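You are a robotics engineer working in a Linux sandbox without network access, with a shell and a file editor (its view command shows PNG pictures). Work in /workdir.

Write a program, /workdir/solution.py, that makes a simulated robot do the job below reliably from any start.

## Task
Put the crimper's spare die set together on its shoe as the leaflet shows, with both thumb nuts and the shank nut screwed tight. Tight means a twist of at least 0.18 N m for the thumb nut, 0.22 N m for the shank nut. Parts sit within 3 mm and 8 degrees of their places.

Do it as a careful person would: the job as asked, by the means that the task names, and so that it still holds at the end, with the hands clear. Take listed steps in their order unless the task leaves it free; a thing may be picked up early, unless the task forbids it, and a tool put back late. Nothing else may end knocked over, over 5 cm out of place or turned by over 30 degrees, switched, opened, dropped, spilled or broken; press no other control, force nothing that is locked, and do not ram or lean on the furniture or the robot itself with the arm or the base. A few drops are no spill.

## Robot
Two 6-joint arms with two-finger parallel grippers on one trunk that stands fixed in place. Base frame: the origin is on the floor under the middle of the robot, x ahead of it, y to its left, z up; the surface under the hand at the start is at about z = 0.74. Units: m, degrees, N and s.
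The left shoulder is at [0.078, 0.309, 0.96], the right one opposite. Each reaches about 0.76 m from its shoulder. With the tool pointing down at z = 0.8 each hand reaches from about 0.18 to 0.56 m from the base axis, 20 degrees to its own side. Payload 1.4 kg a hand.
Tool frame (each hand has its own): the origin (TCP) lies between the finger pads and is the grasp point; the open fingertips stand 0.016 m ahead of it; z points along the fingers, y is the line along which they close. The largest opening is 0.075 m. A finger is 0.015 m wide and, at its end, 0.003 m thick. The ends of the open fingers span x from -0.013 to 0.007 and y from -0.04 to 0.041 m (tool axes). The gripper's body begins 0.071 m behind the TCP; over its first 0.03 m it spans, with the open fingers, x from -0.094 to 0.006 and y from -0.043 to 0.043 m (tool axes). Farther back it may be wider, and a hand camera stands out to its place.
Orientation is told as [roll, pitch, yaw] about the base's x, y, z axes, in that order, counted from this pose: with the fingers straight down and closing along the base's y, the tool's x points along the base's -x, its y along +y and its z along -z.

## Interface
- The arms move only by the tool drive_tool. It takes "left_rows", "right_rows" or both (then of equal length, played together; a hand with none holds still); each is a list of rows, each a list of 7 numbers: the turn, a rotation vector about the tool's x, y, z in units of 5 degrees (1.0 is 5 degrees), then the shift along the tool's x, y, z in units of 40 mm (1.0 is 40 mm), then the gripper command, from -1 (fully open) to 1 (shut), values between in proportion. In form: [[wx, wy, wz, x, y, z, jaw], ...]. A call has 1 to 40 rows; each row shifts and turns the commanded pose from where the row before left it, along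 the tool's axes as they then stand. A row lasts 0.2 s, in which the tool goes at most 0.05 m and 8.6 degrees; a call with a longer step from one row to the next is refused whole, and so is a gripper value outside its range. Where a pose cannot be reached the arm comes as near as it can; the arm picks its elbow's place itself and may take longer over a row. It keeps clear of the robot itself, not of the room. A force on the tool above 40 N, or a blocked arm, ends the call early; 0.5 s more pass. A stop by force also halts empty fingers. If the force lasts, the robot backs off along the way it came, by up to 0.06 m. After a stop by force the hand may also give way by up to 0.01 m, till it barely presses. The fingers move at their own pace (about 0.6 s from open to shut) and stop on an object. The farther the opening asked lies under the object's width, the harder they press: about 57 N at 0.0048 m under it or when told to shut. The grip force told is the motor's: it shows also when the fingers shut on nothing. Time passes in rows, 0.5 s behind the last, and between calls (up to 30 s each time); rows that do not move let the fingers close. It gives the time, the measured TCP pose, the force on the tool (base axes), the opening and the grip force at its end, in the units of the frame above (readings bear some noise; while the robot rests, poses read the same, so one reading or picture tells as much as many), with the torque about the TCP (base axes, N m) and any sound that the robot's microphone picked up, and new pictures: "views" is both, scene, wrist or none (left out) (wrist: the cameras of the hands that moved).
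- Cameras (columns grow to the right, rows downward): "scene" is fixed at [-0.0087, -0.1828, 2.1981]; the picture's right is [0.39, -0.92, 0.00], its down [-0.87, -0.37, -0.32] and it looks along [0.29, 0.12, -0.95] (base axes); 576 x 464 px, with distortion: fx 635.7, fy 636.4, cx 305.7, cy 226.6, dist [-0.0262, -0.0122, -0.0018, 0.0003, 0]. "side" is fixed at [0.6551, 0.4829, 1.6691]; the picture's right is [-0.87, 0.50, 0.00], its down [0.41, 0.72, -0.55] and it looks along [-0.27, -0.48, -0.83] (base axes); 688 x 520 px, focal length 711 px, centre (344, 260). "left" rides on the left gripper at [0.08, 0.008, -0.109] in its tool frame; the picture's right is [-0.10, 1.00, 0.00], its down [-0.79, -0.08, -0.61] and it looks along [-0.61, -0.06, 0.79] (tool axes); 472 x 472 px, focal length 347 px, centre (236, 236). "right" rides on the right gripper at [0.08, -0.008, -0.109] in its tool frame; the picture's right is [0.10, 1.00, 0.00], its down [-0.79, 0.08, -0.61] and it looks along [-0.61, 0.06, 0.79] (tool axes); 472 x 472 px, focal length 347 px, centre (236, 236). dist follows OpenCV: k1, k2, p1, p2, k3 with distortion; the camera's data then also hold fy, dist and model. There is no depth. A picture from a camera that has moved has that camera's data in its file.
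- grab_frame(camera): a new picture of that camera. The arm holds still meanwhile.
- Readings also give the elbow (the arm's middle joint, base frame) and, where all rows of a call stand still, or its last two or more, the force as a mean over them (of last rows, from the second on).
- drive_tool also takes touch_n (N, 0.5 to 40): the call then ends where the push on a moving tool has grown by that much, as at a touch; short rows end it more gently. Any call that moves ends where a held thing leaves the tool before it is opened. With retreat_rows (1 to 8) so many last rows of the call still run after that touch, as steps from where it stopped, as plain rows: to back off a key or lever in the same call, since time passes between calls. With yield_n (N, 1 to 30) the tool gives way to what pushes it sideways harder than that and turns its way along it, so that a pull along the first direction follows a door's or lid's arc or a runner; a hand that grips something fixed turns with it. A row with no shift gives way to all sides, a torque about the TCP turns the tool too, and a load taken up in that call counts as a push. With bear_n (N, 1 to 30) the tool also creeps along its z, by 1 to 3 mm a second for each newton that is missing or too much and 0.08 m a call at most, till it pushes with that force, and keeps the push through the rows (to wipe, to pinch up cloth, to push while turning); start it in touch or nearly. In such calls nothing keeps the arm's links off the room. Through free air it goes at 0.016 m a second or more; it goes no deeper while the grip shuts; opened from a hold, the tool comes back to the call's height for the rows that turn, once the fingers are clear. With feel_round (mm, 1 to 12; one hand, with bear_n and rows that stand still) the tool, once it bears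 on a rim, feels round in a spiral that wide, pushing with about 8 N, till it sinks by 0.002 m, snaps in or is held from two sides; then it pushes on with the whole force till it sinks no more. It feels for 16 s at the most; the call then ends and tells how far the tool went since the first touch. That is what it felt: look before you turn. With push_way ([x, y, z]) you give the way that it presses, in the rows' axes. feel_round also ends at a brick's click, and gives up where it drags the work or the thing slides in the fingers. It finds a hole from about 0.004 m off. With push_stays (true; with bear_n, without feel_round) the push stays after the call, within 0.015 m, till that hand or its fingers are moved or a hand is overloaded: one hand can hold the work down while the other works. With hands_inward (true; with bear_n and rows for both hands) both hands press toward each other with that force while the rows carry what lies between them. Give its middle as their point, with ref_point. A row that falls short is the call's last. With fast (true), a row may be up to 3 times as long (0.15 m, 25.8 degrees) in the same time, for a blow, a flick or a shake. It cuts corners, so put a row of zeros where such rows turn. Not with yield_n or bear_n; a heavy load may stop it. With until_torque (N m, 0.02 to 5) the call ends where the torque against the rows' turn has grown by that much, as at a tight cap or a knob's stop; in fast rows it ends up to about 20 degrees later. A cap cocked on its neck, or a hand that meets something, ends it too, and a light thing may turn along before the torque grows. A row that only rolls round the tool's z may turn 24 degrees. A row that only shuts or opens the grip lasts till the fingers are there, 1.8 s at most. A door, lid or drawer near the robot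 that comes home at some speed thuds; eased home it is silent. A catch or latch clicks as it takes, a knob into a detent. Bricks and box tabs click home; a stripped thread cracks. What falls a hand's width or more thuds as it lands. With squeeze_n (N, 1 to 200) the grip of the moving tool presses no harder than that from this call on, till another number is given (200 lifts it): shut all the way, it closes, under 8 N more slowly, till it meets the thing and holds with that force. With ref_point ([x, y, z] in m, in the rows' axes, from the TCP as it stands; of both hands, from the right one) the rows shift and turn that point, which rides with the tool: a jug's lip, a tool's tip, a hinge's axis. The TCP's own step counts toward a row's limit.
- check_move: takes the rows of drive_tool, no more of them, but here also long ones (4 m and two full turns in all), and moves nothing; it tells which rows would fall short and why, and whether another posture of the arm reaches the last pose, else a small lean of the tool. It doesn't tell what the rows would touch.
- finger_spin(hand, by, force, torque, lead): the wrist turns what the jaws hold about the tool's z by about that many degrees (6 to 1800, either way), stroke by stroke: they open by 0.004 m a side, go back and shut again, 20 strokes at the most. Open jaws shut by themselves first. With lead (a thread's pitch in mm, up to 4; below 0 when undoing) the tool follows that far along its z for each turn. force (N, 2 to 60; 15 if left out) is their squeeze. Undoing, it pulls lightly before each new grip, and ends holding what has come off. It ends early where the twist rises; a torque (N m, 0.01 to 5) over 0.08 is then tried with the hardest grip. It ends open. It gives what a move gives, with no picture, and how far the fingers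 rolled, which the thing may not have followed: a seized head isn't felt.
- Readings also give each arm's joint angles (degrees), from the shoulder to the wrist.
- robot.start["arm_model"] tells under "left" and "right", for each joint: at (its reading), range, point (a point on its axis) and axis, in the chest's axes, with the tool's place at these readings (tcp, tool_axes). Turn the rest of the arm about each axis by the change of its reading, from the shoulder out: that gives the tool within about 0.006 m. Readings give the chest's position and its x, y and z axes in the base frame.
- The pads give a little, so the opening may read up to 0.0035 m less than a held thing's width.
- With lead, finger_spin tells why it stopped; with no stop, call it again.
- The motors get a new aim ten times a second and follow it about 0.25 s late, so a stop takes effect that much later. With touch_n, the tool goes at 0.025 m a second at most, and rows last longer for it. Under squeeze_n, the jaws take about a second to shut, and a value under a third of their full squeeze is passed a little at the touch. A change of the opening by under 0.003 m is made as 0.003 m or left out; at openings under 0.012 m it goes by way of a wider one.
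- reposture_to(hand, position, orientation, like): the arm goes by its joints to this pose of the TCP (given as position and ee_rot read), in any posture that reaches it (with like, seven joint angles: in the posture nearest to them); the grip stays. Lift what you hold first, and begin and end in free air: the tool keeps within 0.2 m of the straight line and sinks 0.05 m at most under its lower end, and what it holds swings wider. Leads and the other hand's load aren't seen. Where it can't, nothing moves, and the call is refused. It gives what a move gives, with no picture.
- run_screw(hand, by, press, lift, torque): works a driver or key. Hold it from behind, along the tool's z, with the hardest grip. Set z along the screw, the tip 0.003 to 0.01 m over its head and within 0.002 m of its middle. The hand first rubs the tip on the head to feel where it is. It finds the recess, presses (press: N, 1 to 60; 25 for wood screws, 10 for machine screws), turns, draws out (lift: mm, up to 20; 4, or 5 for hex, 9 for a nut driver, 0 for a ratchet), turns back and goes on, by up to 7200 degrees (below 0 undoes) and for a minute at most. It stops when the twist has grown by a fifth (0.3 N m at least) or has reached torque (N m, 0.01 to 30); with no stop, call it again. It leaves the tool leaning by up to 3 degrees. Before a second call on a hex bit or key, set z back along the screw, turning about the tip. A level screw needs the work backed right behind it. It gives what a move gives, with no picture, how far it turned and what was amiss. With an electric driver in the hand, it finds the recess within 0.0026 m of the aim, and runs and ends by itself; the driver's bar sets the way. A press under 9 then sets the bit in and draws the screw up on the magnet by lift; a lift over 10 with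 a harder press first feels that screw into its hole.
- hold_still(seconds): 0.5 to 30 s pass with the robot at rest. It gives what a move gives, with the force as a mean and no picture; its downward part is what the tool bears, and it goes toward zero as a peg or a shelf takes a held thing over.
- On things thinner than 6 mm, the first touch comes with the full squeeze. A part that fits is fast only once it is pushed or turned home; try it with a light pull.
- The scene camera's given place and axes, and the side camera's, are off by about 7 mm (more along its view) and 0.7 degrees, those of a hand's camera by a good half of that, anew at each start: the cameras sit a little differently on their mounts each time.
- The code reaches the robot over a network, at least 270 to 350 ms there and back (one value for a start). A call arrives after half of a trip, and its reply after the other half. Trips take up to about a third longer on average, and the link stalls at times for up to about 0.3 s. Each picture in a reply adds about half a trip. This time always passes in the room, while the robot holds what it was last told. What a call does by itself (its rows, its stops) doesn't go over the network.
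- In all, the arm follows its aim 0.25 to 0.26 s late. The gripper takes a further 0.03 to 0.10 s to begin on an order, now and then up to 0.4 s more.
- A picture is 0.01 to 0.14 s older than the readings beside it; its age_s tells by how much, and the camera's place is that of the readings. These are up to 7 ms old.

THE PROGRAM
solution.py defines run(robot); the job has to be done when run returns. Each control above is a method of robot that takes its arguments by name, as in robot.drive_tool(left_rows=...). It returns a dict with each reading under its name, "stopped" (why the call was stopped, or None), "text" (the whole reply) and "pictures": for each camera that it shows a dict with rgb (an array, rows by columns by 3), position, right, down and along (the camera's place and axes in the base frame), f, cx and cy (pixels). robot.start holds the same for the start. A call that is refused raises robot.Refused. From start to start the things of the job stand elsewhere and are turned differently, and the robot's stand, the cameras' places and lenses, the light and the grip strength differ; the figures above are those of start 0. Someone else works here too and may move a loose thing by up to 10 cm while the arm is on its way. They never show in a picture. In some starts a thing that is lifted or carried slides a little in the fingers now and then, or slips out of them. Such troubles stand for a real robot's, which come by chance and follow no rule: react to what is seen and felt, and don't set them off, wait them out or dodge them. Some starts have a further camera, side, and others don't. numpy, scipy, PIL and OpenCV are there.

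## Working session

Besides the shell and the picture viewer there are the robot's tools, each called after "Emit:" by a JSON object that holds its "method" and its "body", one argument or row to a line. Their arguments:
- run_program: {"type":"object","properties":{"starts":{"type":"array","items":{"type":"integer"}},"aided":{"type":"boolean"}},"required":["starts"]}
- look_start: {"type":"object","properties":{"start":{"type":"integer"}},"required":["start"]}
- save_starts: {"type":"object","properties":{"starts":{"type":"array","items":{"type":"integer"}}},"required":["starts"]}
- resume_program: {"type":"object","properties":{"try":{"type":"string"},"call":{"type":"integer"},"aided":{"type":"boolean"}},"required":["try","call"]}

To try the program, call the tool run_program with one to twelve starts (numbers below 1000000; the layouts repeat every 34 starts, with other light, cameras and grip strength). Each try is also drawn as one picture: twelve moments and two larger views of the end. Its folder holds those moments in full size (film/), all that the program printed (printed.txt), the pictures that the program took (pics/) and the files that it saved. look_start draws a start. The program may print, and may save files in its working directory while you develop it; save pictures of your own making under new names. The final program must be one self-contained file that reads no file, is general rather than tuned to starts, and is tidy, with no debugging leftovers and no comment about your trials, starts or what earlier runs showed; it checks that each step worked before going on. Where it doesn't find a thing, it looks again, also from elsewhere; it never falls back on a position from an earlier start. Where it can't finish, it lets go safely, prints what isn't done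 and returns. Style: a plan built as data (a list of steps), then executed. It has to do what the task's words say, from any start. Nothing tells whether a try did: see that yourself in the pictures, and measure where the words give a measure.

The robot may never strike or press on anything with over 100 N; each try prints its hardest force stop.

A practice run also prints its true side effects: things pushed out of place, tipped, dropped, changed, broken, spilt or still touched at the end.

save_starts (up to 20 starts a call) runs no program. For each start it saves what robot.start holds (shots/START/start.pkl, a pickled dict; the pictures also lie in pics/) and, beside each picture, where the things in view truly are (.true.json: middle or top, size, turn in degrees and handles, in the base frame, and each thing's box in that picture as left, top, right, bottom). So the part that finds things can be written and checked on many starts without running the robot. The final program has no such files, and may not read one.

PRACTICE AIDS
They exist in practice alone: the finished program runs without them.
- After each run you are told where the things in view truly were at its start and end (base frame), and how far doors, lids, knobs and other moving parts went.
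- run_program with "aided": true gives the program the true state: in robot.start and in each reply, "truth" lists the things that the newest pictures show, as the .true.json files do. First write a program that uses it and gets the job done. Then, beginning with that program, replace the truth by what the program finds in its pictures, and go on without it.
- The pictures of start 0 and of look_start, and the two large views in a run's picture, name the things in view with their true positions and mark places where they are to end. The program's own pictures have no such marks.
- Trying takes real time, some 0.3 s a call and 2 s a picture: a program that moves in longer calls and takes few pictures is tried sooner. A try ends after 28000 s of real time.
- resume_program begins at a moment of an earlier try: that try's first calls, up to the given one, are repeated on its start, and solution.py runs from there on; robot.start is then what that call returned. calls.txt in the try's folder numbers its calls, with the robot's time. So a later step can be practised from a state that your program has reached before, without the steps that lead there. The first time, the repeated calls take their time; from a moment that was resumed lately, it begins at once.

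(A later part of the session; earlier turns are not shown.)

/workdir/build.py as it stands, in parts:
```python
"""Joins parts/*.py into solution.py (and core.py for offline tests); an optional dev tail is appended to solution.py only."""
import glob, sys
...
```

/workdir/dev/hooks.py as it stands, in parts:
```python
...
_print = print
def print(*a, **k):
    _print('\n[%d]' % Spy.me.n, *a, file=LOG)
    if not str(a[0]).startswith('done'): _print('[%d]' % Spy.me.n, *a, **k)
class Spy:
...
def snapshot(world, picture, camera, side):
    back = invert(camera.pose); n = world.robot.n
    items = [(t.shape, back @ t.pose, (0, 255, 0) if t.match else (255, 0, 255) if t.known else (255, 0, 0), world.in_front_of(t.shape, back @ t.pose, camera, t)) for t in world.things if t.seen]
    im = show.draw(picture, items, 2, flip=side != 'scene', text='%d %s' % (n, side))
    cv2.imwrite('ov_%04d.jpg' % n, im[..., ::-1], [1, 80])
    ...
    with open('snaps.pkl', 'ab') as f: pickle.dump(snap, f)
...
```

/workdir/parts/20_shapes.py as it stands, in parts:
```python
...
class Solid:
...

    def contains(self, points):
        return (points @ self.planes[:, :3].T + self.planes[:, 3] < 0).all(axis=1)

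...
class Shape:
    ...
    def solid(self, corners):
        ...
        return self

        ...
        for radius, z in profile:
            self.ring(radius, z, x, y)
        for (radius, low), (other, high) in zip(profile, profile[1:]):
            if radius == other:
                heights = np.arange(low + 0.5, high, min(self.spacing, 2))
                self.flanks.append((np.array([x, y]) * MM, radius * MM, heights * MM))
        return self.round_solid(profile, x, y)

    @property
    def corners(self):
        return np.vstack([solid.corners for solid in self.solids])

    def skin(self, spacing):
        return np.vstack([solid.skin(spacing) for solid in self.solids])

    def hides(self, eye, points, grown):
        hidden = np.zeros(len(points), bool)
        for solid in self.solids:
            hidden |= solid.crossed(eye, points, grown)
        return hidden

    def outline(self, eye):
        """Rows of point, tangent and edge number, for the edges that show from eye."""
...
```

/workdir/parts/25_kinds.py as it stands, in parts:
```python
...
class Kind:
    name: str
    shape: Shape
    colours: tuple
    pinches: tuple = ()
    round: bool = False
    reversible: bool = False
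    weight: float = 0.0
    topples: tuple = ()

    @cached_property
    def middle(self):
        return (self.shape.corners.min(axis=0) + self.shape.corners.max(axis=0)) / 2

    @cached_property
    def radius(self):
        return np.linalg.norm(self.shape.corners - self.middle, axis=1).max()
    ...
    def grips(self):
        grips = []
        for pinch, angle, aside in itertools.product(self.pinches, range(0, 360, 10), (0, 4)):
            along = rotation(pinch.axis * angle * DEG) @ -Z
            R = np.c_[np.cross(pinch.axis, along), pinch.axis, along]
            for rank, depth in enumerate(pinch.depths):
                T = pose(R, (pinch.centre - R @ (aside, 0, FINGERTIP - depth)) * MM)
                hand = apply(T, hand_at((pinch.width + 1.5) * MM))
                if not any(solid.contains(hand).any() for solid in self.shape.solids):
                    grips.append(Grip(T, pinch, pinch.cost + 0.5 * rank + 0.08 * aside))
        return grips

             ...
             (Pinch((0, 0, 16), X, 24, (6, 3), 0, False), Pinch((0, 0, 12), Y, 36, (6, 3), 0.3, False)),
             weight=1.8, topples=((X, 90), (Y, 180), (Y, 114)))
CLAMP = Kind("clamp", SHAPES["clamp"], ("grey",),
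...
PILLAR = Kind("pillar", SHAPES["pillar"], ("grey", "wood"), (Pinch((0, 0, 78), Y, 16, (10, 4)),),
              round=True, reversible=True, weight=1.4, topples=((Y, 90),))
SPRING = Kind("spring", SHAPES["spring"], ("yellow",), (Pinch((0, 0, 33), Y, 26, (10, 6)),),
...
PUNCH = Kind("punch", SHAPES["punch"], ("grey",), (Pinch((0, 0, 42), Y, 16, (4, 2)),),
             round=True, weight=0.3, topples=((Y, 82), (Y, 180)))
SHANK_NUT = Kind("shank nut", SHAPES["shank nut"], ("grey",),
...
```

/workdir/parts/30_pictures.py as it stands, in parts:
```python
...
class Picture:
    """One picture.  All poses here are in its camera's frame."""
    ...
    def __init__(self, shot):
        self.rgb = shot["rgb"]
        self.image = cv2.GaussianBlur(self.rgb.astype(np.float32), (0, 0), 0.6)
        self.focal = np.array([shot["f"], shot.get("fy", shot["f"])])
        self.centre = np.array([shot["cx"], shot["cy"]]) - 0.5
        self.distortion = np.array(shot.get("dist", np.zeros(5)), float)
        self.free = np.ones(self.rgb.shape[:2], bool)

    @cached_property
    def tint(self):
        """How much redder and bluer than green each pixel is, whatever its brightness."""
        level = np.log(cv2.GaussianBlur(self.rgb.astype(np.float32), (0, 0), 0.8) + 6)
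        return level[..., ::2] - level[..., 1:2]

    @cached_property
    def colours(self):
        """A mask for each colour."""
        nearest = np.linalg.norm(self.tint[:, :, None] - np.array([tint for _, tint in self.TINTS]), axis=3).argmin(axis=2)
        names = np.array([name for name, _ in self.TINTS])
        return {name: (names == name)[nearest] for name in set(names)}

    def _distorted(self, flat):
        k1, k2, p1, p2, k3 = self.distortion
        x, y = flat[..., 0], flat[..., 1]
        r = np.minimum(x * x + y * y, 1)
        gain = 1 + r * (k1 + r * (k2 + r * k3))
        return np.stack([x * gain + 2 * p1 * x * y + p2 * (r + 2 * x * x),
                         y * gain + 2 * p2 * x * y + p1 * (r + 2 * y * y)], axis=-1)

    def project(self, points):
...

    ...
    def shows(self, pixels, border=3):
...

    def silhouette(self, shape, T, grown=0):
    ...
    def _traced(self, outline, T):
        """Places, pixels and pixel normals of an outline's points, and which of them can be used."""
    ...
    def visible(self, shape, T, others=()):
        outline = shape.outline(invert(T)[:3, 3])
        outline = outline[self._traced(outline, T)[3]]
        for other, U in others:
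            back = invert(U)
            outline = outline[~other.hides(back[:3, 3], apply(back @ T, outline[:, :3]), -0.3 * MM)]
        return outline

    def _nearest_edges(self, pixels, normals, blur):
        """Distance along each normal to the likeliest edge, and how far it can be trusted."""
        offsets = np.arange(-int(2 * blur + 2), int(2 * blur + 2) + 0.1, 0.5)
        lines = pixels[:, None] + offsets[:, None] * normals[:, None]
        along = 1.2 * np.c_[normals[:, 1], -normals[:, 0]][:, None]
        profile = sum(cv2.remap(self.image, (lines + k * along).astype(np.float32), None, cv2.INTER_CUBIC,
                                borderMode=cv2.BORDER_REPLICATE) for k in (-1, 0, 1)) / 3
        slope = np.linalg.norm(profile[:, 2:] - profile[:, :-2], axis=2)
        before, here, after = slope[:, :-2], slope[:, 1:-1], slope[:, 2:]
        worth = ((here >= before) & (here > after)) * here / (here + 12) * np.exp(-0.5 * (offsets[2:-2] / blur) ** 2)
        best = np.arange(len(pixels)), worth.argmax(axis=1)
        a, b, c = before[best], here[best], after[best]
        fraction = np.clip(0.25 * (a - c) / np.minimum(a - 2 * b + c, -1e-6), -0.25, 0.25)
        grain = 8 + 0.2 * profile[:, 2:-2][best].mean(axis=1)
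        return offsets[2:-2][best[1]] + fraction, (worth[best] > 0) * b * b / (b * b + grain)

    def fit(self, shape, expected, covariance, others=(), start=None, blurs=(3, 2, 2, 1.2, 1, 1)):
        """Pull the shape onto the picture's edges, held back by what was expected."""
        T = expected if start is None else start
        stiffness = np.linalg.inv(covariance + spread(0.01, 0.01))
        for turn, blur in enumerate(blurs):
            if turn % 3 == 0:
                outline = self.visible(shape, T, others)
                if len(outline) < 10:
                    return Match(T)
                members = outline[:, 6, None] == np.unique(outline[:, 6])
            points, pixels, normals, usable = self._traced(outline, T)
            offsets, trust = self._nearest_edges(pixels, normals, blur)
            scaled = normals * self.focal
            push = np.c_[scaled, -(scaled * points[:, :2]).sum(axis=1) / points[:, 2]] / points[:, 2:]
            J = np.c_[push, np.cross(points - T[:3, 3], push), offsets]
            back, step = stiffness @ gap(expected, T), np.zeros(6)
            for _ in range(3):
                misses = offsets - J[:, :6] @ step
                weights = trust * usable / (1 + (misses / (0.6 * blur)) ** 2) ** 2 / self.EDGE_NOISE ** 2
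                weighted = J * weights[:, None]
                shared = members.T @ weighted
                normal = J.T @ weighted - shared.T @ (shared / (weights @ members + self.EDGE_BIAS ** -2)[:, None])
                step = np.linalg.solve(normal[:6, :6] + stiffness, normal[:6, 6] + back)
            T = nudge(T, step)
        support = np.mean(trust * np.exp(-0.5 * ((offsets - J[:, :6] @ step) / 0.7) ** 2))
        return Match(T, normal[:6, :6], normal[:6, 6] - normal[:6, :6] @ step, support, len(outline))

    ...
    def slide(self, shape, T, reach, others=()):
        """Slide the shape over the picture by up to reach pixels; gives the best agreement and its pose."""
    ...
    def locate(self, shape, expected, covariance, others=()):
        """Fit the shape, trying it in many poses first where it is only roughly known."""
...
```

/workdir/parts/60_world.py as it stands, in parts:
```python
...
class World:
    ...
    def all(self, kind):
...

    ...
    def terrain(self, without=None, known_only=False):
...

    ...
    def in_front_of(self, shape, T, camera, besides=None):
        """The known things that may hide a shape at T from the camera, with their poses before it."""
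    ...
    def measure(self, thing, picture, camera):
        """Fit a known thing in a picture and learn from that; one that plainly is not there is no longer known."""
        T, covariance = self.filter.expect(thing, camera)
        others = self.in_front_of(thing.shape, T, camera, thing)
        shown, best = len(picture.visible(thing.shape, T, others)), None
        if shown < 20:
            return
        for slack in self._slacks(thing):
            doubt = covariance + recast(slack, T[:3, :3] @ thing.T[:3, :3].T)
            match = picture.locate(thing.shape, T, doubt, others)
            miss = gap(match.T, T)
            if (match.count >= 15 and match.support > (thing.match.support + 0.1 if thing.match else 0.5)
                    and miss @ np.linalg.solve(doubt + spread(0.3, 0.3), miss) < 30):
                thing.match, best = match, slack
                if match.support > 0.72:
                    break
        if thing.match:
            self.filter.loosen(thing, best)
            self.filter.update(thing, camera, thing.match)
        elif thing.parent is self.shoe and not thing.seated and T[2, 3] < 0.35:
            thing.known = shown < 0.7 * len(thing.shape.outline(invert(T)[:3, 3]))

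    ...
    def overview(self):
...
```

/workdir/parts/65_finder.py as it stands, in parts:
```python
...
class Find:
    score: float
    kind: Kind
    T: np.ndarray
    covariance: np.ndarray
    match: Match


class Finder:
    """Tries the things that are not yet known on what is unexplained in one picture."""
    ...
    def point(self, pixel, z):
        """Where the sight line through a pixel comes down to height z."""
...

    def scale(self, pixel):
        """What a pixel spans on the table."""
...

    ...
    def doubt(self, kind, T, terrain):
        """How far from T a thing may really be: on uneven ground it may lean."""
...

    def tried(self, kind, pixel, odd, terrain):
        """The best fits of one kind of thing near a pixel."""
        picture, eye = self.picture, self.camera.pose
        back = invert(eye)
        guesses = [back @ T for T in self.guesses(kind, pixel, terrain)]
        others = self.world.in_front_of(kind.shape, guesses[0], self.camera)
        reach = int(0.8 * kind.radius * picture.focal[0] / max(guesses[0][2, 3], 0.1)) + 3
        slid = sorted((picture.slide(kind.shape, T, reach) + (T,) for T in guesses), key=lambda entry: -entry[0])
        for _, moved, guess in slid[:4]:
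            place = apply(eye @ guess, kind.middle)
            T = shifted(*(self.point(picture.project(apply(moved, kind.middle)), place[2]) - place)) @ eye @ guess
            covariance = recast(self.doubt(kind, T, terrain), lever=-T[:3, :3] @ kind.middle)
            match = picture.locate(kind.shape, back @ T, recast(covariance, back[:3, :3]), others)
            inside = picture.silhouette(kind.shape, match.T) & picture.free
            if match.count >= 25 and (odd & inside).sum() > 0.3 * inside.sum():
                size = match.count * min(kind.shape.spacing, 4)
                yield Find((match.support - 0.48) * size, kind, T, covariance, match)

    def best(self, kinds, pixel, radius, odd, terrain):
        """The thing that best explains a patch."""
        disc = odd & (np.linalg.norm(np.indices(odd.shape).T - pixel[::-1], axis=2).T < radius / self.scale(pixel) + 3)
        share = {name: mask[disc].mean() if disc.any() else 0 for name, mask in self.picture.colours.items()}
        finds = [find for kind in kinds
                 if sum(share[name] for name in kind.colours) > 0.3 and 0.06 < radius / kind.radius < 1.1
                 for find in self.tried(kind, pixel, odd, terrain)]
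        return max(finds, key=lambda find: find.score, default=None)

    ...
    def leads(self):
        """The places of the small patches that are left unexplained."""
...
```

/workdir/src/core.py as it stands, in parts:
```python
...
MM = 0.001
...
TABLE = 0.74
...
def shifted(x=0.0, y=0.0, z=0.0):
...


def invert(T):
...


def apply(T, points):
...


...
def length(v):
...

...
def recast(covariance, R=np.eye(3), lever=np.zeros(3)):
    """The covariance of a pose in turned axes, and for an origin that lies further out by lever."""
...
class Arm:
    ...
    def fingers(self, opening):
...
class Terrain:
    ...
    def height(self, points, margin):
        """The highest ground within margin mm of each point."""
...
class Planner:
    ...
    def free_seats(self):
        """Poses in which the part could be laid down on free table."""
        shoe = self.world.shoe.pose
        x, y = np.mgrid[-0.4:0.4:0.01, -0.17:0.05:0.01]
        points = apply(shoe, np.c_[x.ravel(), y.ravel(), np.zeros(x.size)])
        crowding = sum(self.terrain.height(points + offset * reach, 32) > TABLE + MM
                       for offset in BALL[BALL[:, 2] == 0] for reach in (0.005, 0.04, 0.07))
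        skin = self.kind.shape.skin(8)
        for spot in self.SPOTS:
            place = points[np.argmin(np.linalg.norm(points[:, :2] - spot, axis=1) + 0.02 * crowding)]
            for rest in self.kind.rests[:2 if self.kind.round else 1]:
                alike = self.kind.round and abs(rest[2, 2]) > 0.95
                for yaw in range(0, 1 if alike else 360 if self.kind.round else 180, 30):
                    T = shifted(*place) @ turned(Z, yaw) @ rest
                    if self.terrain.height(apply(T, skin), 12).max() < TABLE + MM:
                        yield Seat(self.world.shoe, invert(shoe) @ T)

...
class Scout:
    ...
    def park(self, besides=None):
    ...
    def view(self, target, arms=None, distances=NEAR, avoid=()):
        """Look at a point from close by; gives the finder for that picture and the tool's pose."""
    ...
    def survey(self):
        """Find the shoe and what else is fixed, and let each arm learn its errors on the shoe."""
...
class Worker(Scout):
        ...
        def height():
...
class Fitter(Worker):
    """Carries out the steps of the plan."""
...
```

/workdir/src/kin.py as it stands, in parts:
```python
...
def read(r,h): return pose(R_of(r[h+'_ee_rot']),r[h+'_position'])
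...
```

```bash
cd /workdir && head -c 3500 runs/018_start0/dev.txt; echo; echo ======; head -c 3000 runs/018_start2/dev.txt
```

```text
[5] FOUND shoe 0.81 n635 at [0.42, -0.105, 0.761] tilt 0 
[5] FOUND leaflet 0.82 n240 at [0.672, -0.108, 0.872] tilt 0 
[5] FOUND board 0.90 n274 at [0.363, -0.363, 0.744] tilt 0 
[5] FOUND holder 0.73 n231 at [0.339, 0.134, 0.754] tilt 0 
[5] FOUND carton 0.85 n78 at [0.671, -0.626, 0.77] tilt 0 
[5] FOUND punch plate 0.65 n442 at [0.521, -0.411, 0.75] tilt 0 
[18] FOUND die block 0.87 n234 at [0.338, -0.024, 0.75] tilt 0 
[18] FOUND thumb nut 0.69 n152 at [0.359, -0.099, 0.746] tilt 0 
[18] FOUND spring 0.77 n173 at [0.463, 0.07, 0.761] tilt 0 
[18] weak  punch 0.67 n158 at [0.262, -0.007, 0.764] tilt 0 
[18] extra die block 0.68 n172 at [0.407, 0.148, 0.781] tilt 90 
[18] weak  clamp 0.60 n70 at [0.393, -0.116, 0.754] tilt 119 
[18] FOUND clamp 0.74 n145 at [0.405, 0.134, 0.782] tilt 90 
[20] FOUND thumb nut 0.95 n46 at [0.516, -0.295, 0.753] tilt 86 
[20] FOUND clamp 0.76 n101 at [0.459, -0.189, 0.776] tilt 115 
[22] extra thumb nut 0.64 n151 at [0.396, -0.538, 0.746] tilt 0 
[24] extra clamp 0.86 n181 at [0.301, -0.153, 0.745] tilt 0 
[24] extra clamp 0.84 n174 at [0.26, -0.229, 0.745] tilt 0 
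[24] extra clamp 0.84 n174 at [0.26, -0.229, 0.745] tilt 0 
[24] FOUND pillar 0.72 n75 at [0.397, -0.132, 0.748] tilt 94 
[24] FOUND punch 0.87 n26 at [0.282, 0.061, 0.747] tilt 88 
[26] FOUND rest 0.73 n33 at [0.534, -0.323, 0.747] tilt 0 
[26] FOUND shank nut 0.77 n218 at [0.263, -0.438, 0.758] tilt 91 
[26] extra thumb nut 0.85 n173 at [0.396, -0.541, 0.747] tilt 0 
[26] extra thumb nut 0.69 n145 at [0.497, -0.331, 0.769] tilt 33 
[26] extra thumb nut 0.67 n139 at [0.499, -0.323, 0.768] tilt 33 
[29] FOUND spring 0.74 n173 at [0.663, 0.168, 0.762] tilt 0 
[31] FORGOT clamp; 
[31] FOUND clamp 0.86 n181 at [0.301, -0.154, 0.745] tilt 0 
[31] extra clamp 0.85 n181 at [0.261, -0.23, 0.745] tilt 0 
[31] extra thumb nut 0.67 n156 at [0.497, -0.377, 0.769] tilt 40 
[31] extra thumb nut 0.83 n154 at [0.394, -0.54, 0.747] tilt 0 
[33] FOUND stop pin 0.75 n121 at [0.442, 0.269, 0.754] tilt 0 
[35] FORGOT clamp; 
[35] FOUND pillar 0.80 n89 at [0.384, 0.204, 0.794] tilt 0 
[35] extra pillar 0.87 n112 at [0.391, 0.114, 0.795] tilt 0 
[37] FORGOT punch; 
[37] weak  punch 0.64 n66 at [0.4, -0.0, 0.746] tilt 93 
[39] extra pillar 0.83 n113 at [0.392, 0.115, 0.794] tilt 0 
[39] FOUND clamp 0.74 n35 at [0.411, -0.001, 0.737] tilt 2 
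[42] extra thumb nut 0.62 n146 at [0.525, -0.285, 0.775] tilt 98 
[42] FOUND punch 0.70 n93 at [0.557, -0.297, 0.749] tilt 80 sits 120.3 -18.0 51.4; 
[44] t=243 PICK die block right direct tilt 0 cost 0.8 opening 42.0; 
[55] place direct cost 0.8 drop 0 width 23.7 slid [-1.4  0.   2.2 -0.1 -0.9  0.3]; over [-0.5 -0.3  6.9  0.2  0.2 -0.2]; in 0 -1.4; sits 0.5 -1.3 1.5; 
[67] done: die block in its pocket
sits 69.7 -22.6 0.8; 
[72] t=288 PICK spring left via tilt 10 cost 0.1 opening 44.0; 
[85] place via cost 0.0 drop 0 width 25.5 slid [-0.9  0.  -0.1  0.2  0.9  0.2]; over [-0.4 -0.1  3.5  0.1  0.1 -0.1]; in 0 3.2; in 0 3.2; sits 65.1 -18.2 10.0; 
[105] clamp on the left stud: no way to take the pillar to its place
sits 65.1 -18.1 10.9; 
[111] t=382 PICK thumb nut right via tilt -0 cost 0.7 opening 42.6; 
[125] place via cost 0.6 drop 0 width 24.1 slid [ 3.1 -0.1  0.2 -0.1  1.2 -0.2]; over [ 0.6 -0.5  2.9 -0.2 -0.3 -0.1]; in 0 -0.5; sits 65.1 -18.0 11.0; 
[145] t=439 PICK thumb nut right via tilt -0 cost 0.5 opening 42.6; 
[157] place via cost 0.8 drop 0 width 23.7 slid [-0.6 -0.   0.9 -0.1 -0.1  0.3]; over [ 0.2 -1.7  3.1 -0.4 -
======

[5] FOUND shoe 0.83 n660 at [0.573, -0.03, 0.761] tilt 0 
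[5] FOUND leaflet 0.68 n234 at [0.836, -0.021, 0.872] tilt 0 
[5] FOUND board 0.91 n232 at [0.531, -0.303, 0.744] tilt 0 
[5] FOUND holder 0.91 n231 at [0.627, 0.227, 0.754] tilt 0 
[5] FOUND rest 0.80 n293 at [0.668, -0.295, 0.747] tilt 0 
[5] extra holder 0.56 n39 at [0.847, -0.549, 0.754] tilt 0 
[5] FOUND punch plate 0.85 n442 at [0.69, -0.053, 0.75] tilt 0 
[18] FOUND die block 0.89 n271 at [0.401, -0.26, 0.751] tilt 0 
[18] FOUND punch 0.79 n126 at [0.551, -0.476, 0.746] tilt 90 
[18] extra die block 0.81 n90 at [0.407, -0.446, 0.756] tilt 117 
[18] FOUND thumb nut 0.82 n178 at [0.645, -0.2, 0.747] tilt 0 
[18] extra die block 0.80 n92 at [0.407, -0.446, 0.756] tilt 117 
[18] FOUND pillar 0.80 n40 at [0.535, 0.004, 0.748] tilt 89 
[18] extra die block 0.69 n184 at [0.631, -0.124, 0.765] tilt 36 
[20] weak  pillar 0.61 n136 at [0.803, -0.574, 0.748] tilt 94 
[23] FOUND spring 0.68 n172 at [0.431, 0.334, 0.761] tilt 0 
[23] FOUND spring 0.90 n72 at [0.438, 0.145, 0.753] tilt 90 
[23] FOUND stop pin 0.83 n162 at [0.568, 0.334, 0.753] tilt 0 
[23] FOUND clamp 0.91 n51 at [0.672, 0.073, 0.745] tilt 0 
[26] weak  pillar 0.65 n122 at [0.78, -0.539, 0.748] tilt 92 
[26] weak  pillar 0.65 n123 at [0.78, -0.539, 0.748] tilt 92 
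[26] FOUND thumb nut 0.84 n161 at [0.577, -0.331, 0.751] tilt 1 
[26] FOUND shank nut 0.73 n301 at [0.541, -0.467, 0.757] tilt 92 
[28] FOUND clamp 0.86 n182 at [0.409, -0.453, 0.744] tilt 0 
[31] extra clamp 0.71 n160 at [0.713, 0.239, 0.783] tilt 90 
[31] FOUND pillar 0.90 n107 at [0.679, 0.25, 0.794] tilt 0 sits 279.9 -18.1 87.7; 
[34] t=140 PICK die block right direct tilt 30 cost 1.9 opening 42.0; 
[46] place direct cost 1.9 drop 0 width 23.6 slid [-0.6  0.3  0.4 -0.3 -0.7  0.4]; over [ 1.7  0.4  6.   0.5 -0.1 -0.1]; in 0 -1.6; sits 0.5 -0.3 0.4; 
[61] done: die block in its pocket
sits 124.8 -24.3 63.7; 
[68] clamp on the left stud: no way to take the punch plate to its place
sits 125.0 -24.3 63.6; 
[73] t=229 PICK clamp left via tilt 40 cost 5.3 opening 46.0; 
[87] place via cost 2.9 drop 0 width 27.2 slid [ 1.8 -0.  -0.5  0.4  0.6 -0.8]; over [ 0.4 -0.1  4.  -0.4  0.   0. ]; in 0 -0.1; sits 176.5 -24.0 61.0; 
[103] t=281 PICK clamp right via tilt -0 cost 1.7 opening 54.0; 
[118] place via cost 1.8 drop 0 width 35.5 slid [ 2.5 -0.   0.  -0.1  0.8 -0.2]; over [ 0.3  0.7  1.   0.5 -0.   0.3]; sits 176.1 -23.1 2.3; 
[135] FORGOT spring; 
[135] t=344 PICK clamp left via tilt -1 cost 0.9 opening 46.0; 
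[149] place via cost 1.1 drop 0 width 27.5 slid [-0.2  0.1  0.4 -0.4 -0.2  0.3]; 
   !! call 150 drive_tool stopped in row 24 (left hand): the held thing left the tool; the commanded pose is now the {}

[150] clamp on the left stud: the left arm stopped: stopped in row 24 (left hand): the held thing left the tool; the commanded pose is now the measured one

[156] FOUND clamp 0.84 n158 at [0.426, 0.243, 0.745] tilt 0 
[156] FOUND spring 0.72 n171 at [0.443, 0.153, 0.762
```

```bash
cd /workdir && python tmp/mont.py runs/018_start0/ov_00{18,24,26}.jpg runs/018_start2/ov_00{18,23,31}.jpg -c 3 -s 0.6 -o tmp/m.png
```

```text
(no output)
```

View /workdir/tmp/m.png

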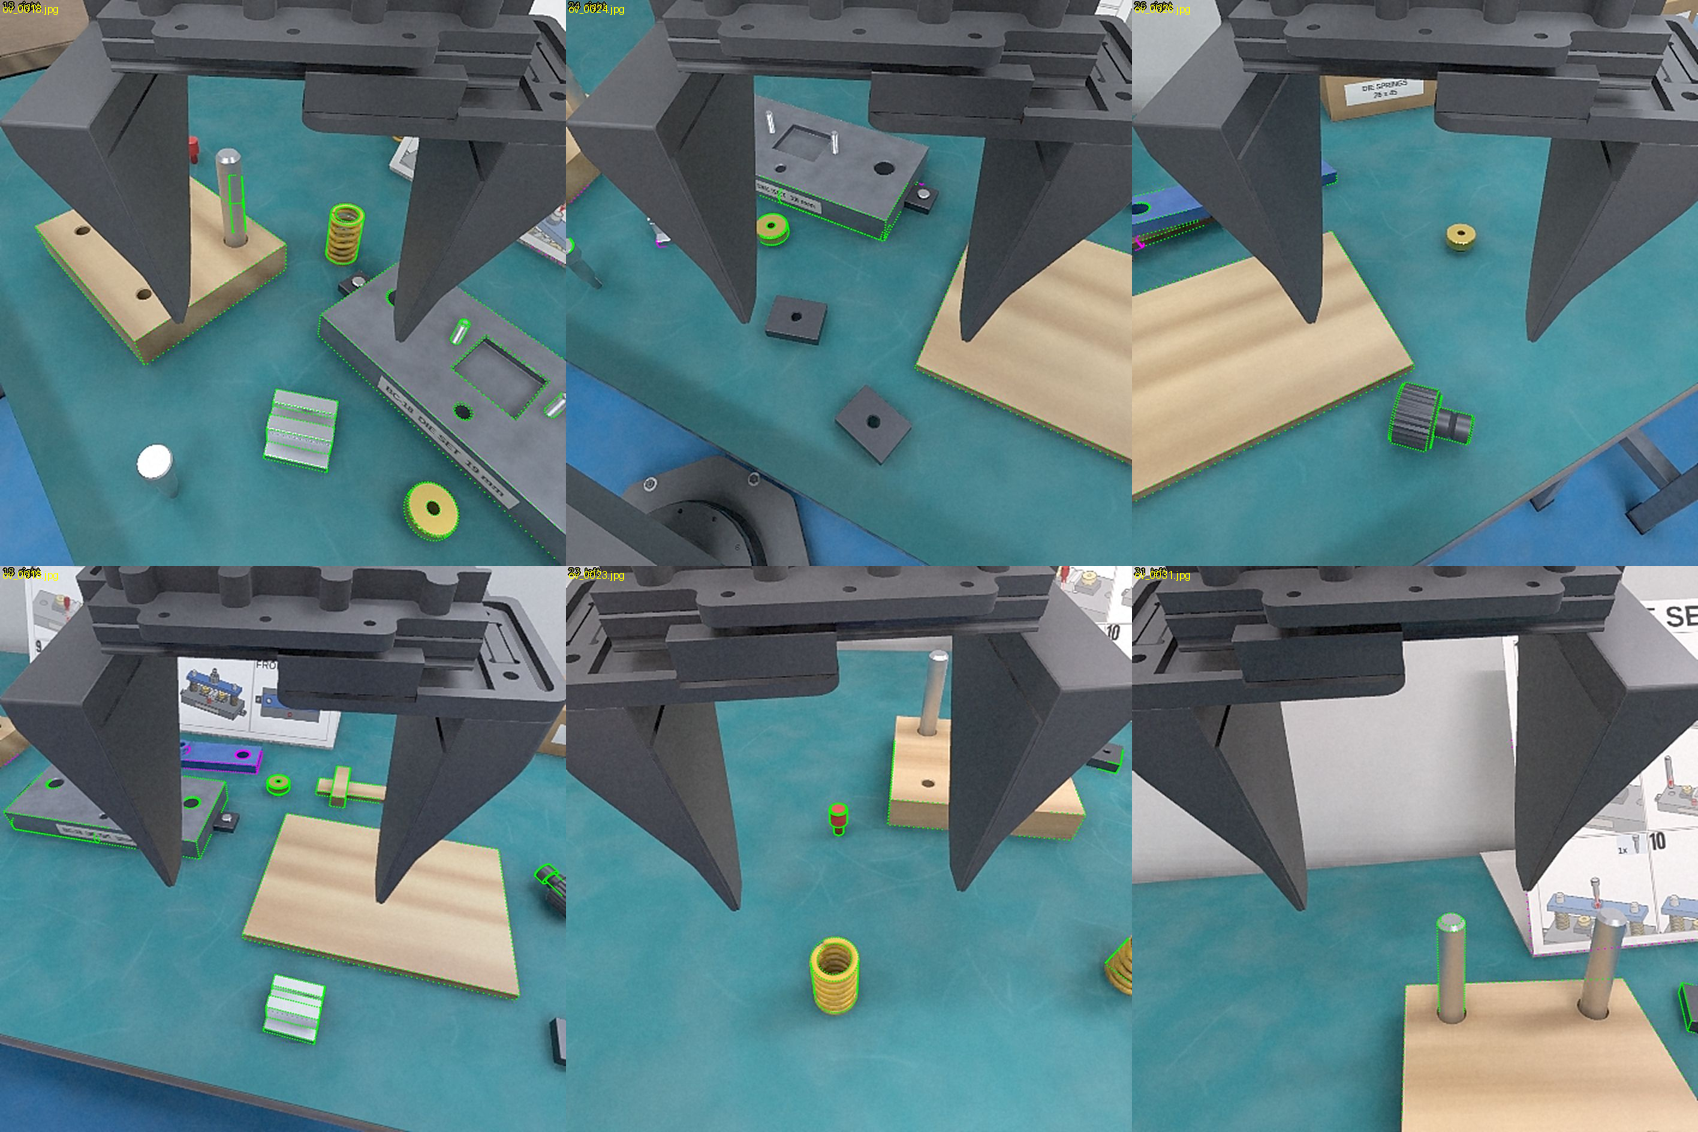

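```bash
cd /workdir && python - <<'E'
p='parts/30_pictures.py'
s=open(p).read()
a=s.index('    def _nearest_edges'); b=s.index('    def fit(self')
s=s[:a]+'''    def _nearest_edges(self, pixels, normals, blur):
        """Distance along each normal to the likeliest edge, and how clear and how parallel that edge is."""
        offsets = np.arange(-int(2 * blur + 2), int(2 * blur + 2) + 0.1, 0.5)
        lines = pixels[:, None] + offsets[:, None] * normals[:, None]
        along = 1.2 * np.c_[normals[:, 1], -normals[:, 0]][:, None]
        left, middle, right = (cv2.remap(self.image, (lines + k * along).astype(np.float32), None, cv2.INTER_CUBIC,
                                         borderMode=cv2.BORDER_REPLICATE) for k in (-1, 0, 1))
        profile = (left + middle + right) / 3
        slope = np.linalg.norm(profile[:, 2:] - profile[:, :-2], axis=2)
        before, here, after = slope[:, :-2], slope[:, 1:-1], slope[:, 2:]
        worth = ((here >= before) & (here > after)) * here / (here + 12) * np.exp(-0.5 * (offsets[2:-2] / blur) ** 2)
        best = np.arange(len(pixels)), worth.argmax(axis=1)
        a, b, c = before[best], here[best], after[best]
        fraction = np.clip(0.25 * (a - c) / np.minimum(a - 2 * b + c, -1e-6), -0.25, 0.25)
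        grain = 6 + 0.15 * profile[:, 2:-2][best].mean(axis=1)
        askew = 0.5 * ((left - right)[:, 2:-2][best] ** 2).sum(axis=1)
        return offsets[2:-2][best[1]] + fraction, (worth[best] > 0) * b * b / (b * b + grain + askew)

'''+s[b:]
s=s.replace('''        outline = shape.outline(invert(T)[:3, 3])
        outline = outline[self._traced(outline, T)[3]]
''','''        outline = shape.outline(invert(T)[:3, 3])
        outline = outline[self._traced(outline, T)[3]]
''')
s=s.replace('''    def _nearest_edges(self''','''    def framed(self, shape, T):
        """The share of a shape's outline that is neither outside the picture nor behind the fingers."""
        points = apply(T, shape.outline(invert(T)[:3, 3])[:, :3])
        return np.mean(self.shows(self.project(points)) & (points[:, 2] > 0.02)) if len(points) else 0.0

    def _nearest_edges(self''')
open(p,'w').write(s)

p='parts/20_shapes.py'
s=open(p).read()
s=s.replace('''    def contains(self, points):
        return (points @ self.planes[:, :3].T + self.planes[:, 3] < 0).all(axis=1)''','''    def contains(self, points, depth=0.0):
        return (points @ self.planes[:, :3].T + self.planes[:, 3] < -depth).all(axis=1)''')
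s=s.replace('''    @property
    def corners(self):
        return np.vstack([solid.corners for solid in self.solids])

    def skin(self, spacing):
        return np.vstack([solid.skin(spacing) for solid in self.solids])
''','''    @cached_property
    def corners(self):
        return np.vstack([solid.corners for solid in self.solids])

    @cached_property
    def points(self):
        return self.skin(6)

    def skin(self, spacing):
        return np.vstack([solid.skin(spacing) for solid in self.solids])

    def contains(self, points, depth=0.0):
        return np.any([solid.contains(points, depth) for solid in self.solids], axis=0)
''')
open(p,'w').write(s)
import glob
for p in glob.glob('parts/*.py'):
    s=open(p).read(); t=s.replace('.shape.skin(8)','.shape.points').replace("if not any(solid.contains(hand).any() for solid in self.shape.solids):","if not self.shape.contains(hand).any():")
    if t!=s: open(p,'w').write(t)

p='parts/60_world.py'
s=open(p).read()
s=s.replace("thing.known = shown < 0.7 * len(thing.shape.outline(invert(T)[:3, 3]))","thing.known = shown < 0.6 * len(thing.shape.outline(invert(T)[:3, 3]))")
open(p,'w').write(s)

p='parts/65_finder.py'
s=open(p).read()
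s=s.replace('''    match: Match
''','''    match: Match
    more: dict = None
''')
a=s.index('    def tried(self'); b=s.index('    def best(self')
s=s[:a]+'''    def possible(self, kind, T, terrain):
        """Whether a thing at T would neither hover nor stick in something else."""
        points = apply(T, kind.shape.points)
        if kind is PILLAR and abs(T[2, 2]) > 0.99:
            return abs(points[:, 2].min() - TABLE - 4 * MM) < 8 * MM
        if (points[:, 2] - terrain.height(points, 3)).min() > 4 * MM or points[:, 2].min() < TABLE - 4 * MM:
            return False
        return not any(thing.shape.contains(apply(invert(thing.pose), points), 3.5 * MM).any()
                       for thing in self.world.things if thing.known)

    def judged(self, kind, T, covariance, odd, terrain):
        """A thing fitted near T, with a score for its edges and for the patch it covers; None if it will not do."""
        picture, eye = self.picture, self.camera.pose
        back = invert(eye)
        others = self.world.in_front_of(kind.shape, back @ T, self.camera)
        match = picture.locate(kind.shape, back @ T, recast(covariance, back[:3, :3]), others)
        whole = 0.4 if kind.radius > 0.06 else 0.85
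        if match.count < 40 or picture.framed(kind.shape, match.T) < whole or not self.possible(kind, eye @ match.T, terrain):
            return None
        pixel = length(apply(match.T, kind.middle)) / picture.focal[0] / MM
        inside = picture.silhouette(kind.shape, match.T) & picture.free
        near = picture.silhouette(kind.shape, match.T, 2)
        around = picture.silhouette(kind.shape, match.T, int(7 / pixel) + 2) & ~near
        own = np.any([picture.colours[name] for name in kind.colours], axis=0)
        covered, bare = (inside & odd & own).sum(), (inside & picture.colours["mat"]).sum()
        edges = (match.support - 0.42) * match.count * min(kind.shape.spacing, 4)
        score = edges + (covered - (0.2 if kind.shiny else 1) * bare) * pixel ** 2 / 15
        return Find(score, kind, T, covariance, match, dict(edges=edges, covered=covered / inside.sum(), bare=bare / inside.sum(), spill=(around & odd).sum() / around.sum(), pixel=pixel))

    def tried(self, kind, pixel, odd, terrain):
        """The best fits of one kind of thing near a pixel."""
        picture, eye = self.picture, self.camera.pose
        guesses = [invert(eye) @ T for T in self.guesses(kind, pixel, terrain)]
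        reach = int(0.8 * kind.radius * picture.focal[0] / max(guesses[0][2, 3], 0.1)) + 3
        slid = sorted((picture.slide(kind.shape, T, reach) + (T,) for T in guesses), key=lambda entry: -entry[0])
        for _, moved, guess in slid[:4]:
            place = apply(eye @ guess, kind.middle)
            T = shifted(*(self.point(picture.project(apply(moved, kind.middle)), place[2]) - place)) @ eye @ guess
            yield self.judged(kind, T, recast(self.doubt(kind, T, terrain), lever=-T[:3, :3] @ kind.middle), odd, terrain)

'''+s[b:]
s=s.replace("for find in self.tried(kind, pixel, odd, terrain)]","for find in self.tried(kind, pixel, odd, terrain) if find]")
s=s.replace('''                 if sum(share[name] for name in kind.colours) > 0.3 and 0.06 < radius / kind.radius < 1.1
''','''                 if sum(share[name] for name in kind.colours) > 0.3 and 0.06 < radius / kind.radius < 1.1
                 and (kind.radius > 0.06 or self.scale(pixel) < 1.15 * MM)
''')
open(p,'w').write(s)
p='parts/25_kinds.py'
s=open(p).read()
s=s.replace("    reversible: bool = False\n","    reversible: bool = False\n    shiny: bool = False\n")
s=s.replace("weight=1.8,","shiny=True, weight=1.8,").replace("reversible=True, weight=1.4","reversible=True, shiny=True, weight=1.4").replace("round=True, weight=0.3","round=True, shiny=True, weight=0.3")
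open(p,'w').write(s)
E
cat > dev/survey.py <<'E'
def run(robot):
    robot = Spy(robot); f = Fitter(robot); w = f.world
    f.survey()
    f.park(); leads = Finder(w, w.overview(), w.scene).leads(); snapshot(w, Picture(robot.start['pictures']['scene']), w.scene, 'scene'); done = []
    for place in leads:
        if any(length(place - o) < 0.04 for o in done): continue
        done.append(place)
        try: f.view(place)
        except Trouble as e: print(place, e)
    _print(len(done), 'views', [t.kind.name for t in w.things[:7] if not t.known])
E
python build.py dev/hooks.py dev/survey.py; python tmp/f1.py 5 7; cat tmp/tab.txt | cut -c1-260 | head -40
```

```text
5 7.5s [('shoe', 0.84), ('leaflet', 0.74), ('holder', 0.83), ('board', 0.91), ('rest', 0.65), ('carton', 0.74)]
7 9.0s [('shoe', 0.68), ('leaflet', 0.67), ('board', 0.64), ('rest', 0.57), ('carton', 0.77), ('punch plate', 0.79)]
== curling punch
0 [0.255, -0.007, 0.763] y-169 t0 z[0.74, 0.787]
1 [0.365, 0.441, 0.763] y-167 t0 z[0.74, 0.787]
2 [0.436, 0.059, 0.763] y64 t0 z[0.74, 0.787]
3 [0.439, 0.086, 0.763] y91 t0 z[0.74, 0.787]
4 [0.43, 0.174, 0.763] y-154 t0 z[0.74, 0.787]
5 [0.427, 0.177, 0.763] y99 t0 z[0.74, 0.787]
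6 [0.676, 0.366, 0.763] y-139 t0 z[0.74, 0.787]
7 [0.547, 0.334, 0.763] y71 t0 z[0.74, 0.787]
8 [0.43, 0.175, 0.763] y-173 t0 z[0.74, 0.787]
9 [0.472, 0.095, 0.763] y-149 t0 z[0.74, 0.787]
10 [0.577, 0.037, 0.763] y163 t0 z[0.74, 0.787]
11 [0.369, 0.047, 0.763] y133 t0 z[0.74, 0.787]
12 [0.447, 0.01, 0.763] y177 t0 z[0.74, 0.787]
13 [0.506, 0.279, 0.763] y110 t0 z[0.74, 0.787]
14 [0.303, 0.003, 0.763] y-126 t0 z[0.74, 0.787]
15 [0.48, 0.279, 0.763] y123 t0 z[0.74, 0.787]
16 [0.42, 0.352, 0.763] y-123 t0 z[0.74, 0.787]
17 [0.409, 0.408, 0.763] y34 t0 z[0.74, 0.787]
18 [0.287, 0.132, 0.763] y166 t0 z[0.74, 0.787]
19 [0.516, 0.31, 0.763] y-86 t0 z[0.74, 0.787]
20 [0.37, 0.119, 0.763] y-1 t0 z[0.74, 0.787]
21 [0.273, 0.216, 0.763] y148 t0 z[0.74, 0.787]
22 [0.417, 0.507, 0.763] y95 t0 z[0.74, 0.787]
23 [0.527, 0.255, 0.763] y-49 t0 z[0.74, 0.787]
24 [0.526, 0.202, 0.763] y17 t0 z[0.74, 0.787]
25 [0.602, 0.347, 0.763] y141 t0 z[0.74, 0.787]
26 [0.417, 0.146, 0.763] y62 t0 z[0.74, 0.787]
27 [0.684, 0.348, 0.763] y-121 t0 z[0.74, 0.787]
28 [0.551, 0.221, 0.763] y7 t0 z[0.74, 0.787]
29 [0.338, 0.103, 0.763] y145 t0 z[0.74, 0.787]
30 [0.335, 0.036, 0.763] y-53 t0 z[0.74, 0.787]
31 [0.709, 0.348, 0.763] y178 t0 z[0.74, 0.787]
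32 [0.281, -0.058, 0.763] y-10 t0 z[0.74, 0.787]
33 [0.613, 0.213, 0.763] y5 t0 z[0.74, 0.787]
== die block
0 [0.33, -0.025, 0.751] y-141 t0 z[0.74, 0.763]
1 [0.408, -0.36, 0.751] y138 t0 z[0.74, 0.763]
2 [0.41, -0.247, 0.751] y178 t0 z[0.74, 0.763]
3 [0.347, -0.258, 0.751] y4 t0 z[0.74, 0.763]
```

```bash
cd /workdir && ls && wc -l parts/*.py dev/*.py src/*.py
```

```text
build.py
dev
parts
pics
runs
shots
solution.py
src
start0
tmp
   148 parts/10_geometry.py
   206 parts/20_shapes.py
   114 parts/25_kinds.py
   189 parts/30_pictures.py
   132 parts/40_estimate.py
   166 parts/50_arm.py
    86 parts/55_terrain.py
   114 parts/60_world.py
   156 parts/65_finder.py
   144 parts/70_planner.py
    65 parts/75_routes.py
   109 parts/78_scout.py
   178 parts/80_worker.py
   116 parts/85_screwing.py
   106 parts/90_plan.py
    49 dev/exp1.py
    22 dev/exp2.py
    35 dev/exp3.py
    21 dev/exp4.py
    38 dev/exp5.py
    59 dev/hooks.py
    10 dev/survey.py
    55 src/bundle.py
  2029 src/core.py
    69 src/dims.py
    38 src/exp1.py
    67 src/kin.py
    23 src/runs.py
    19 src/show.py
   157 src/vis.py
  4720 total
```

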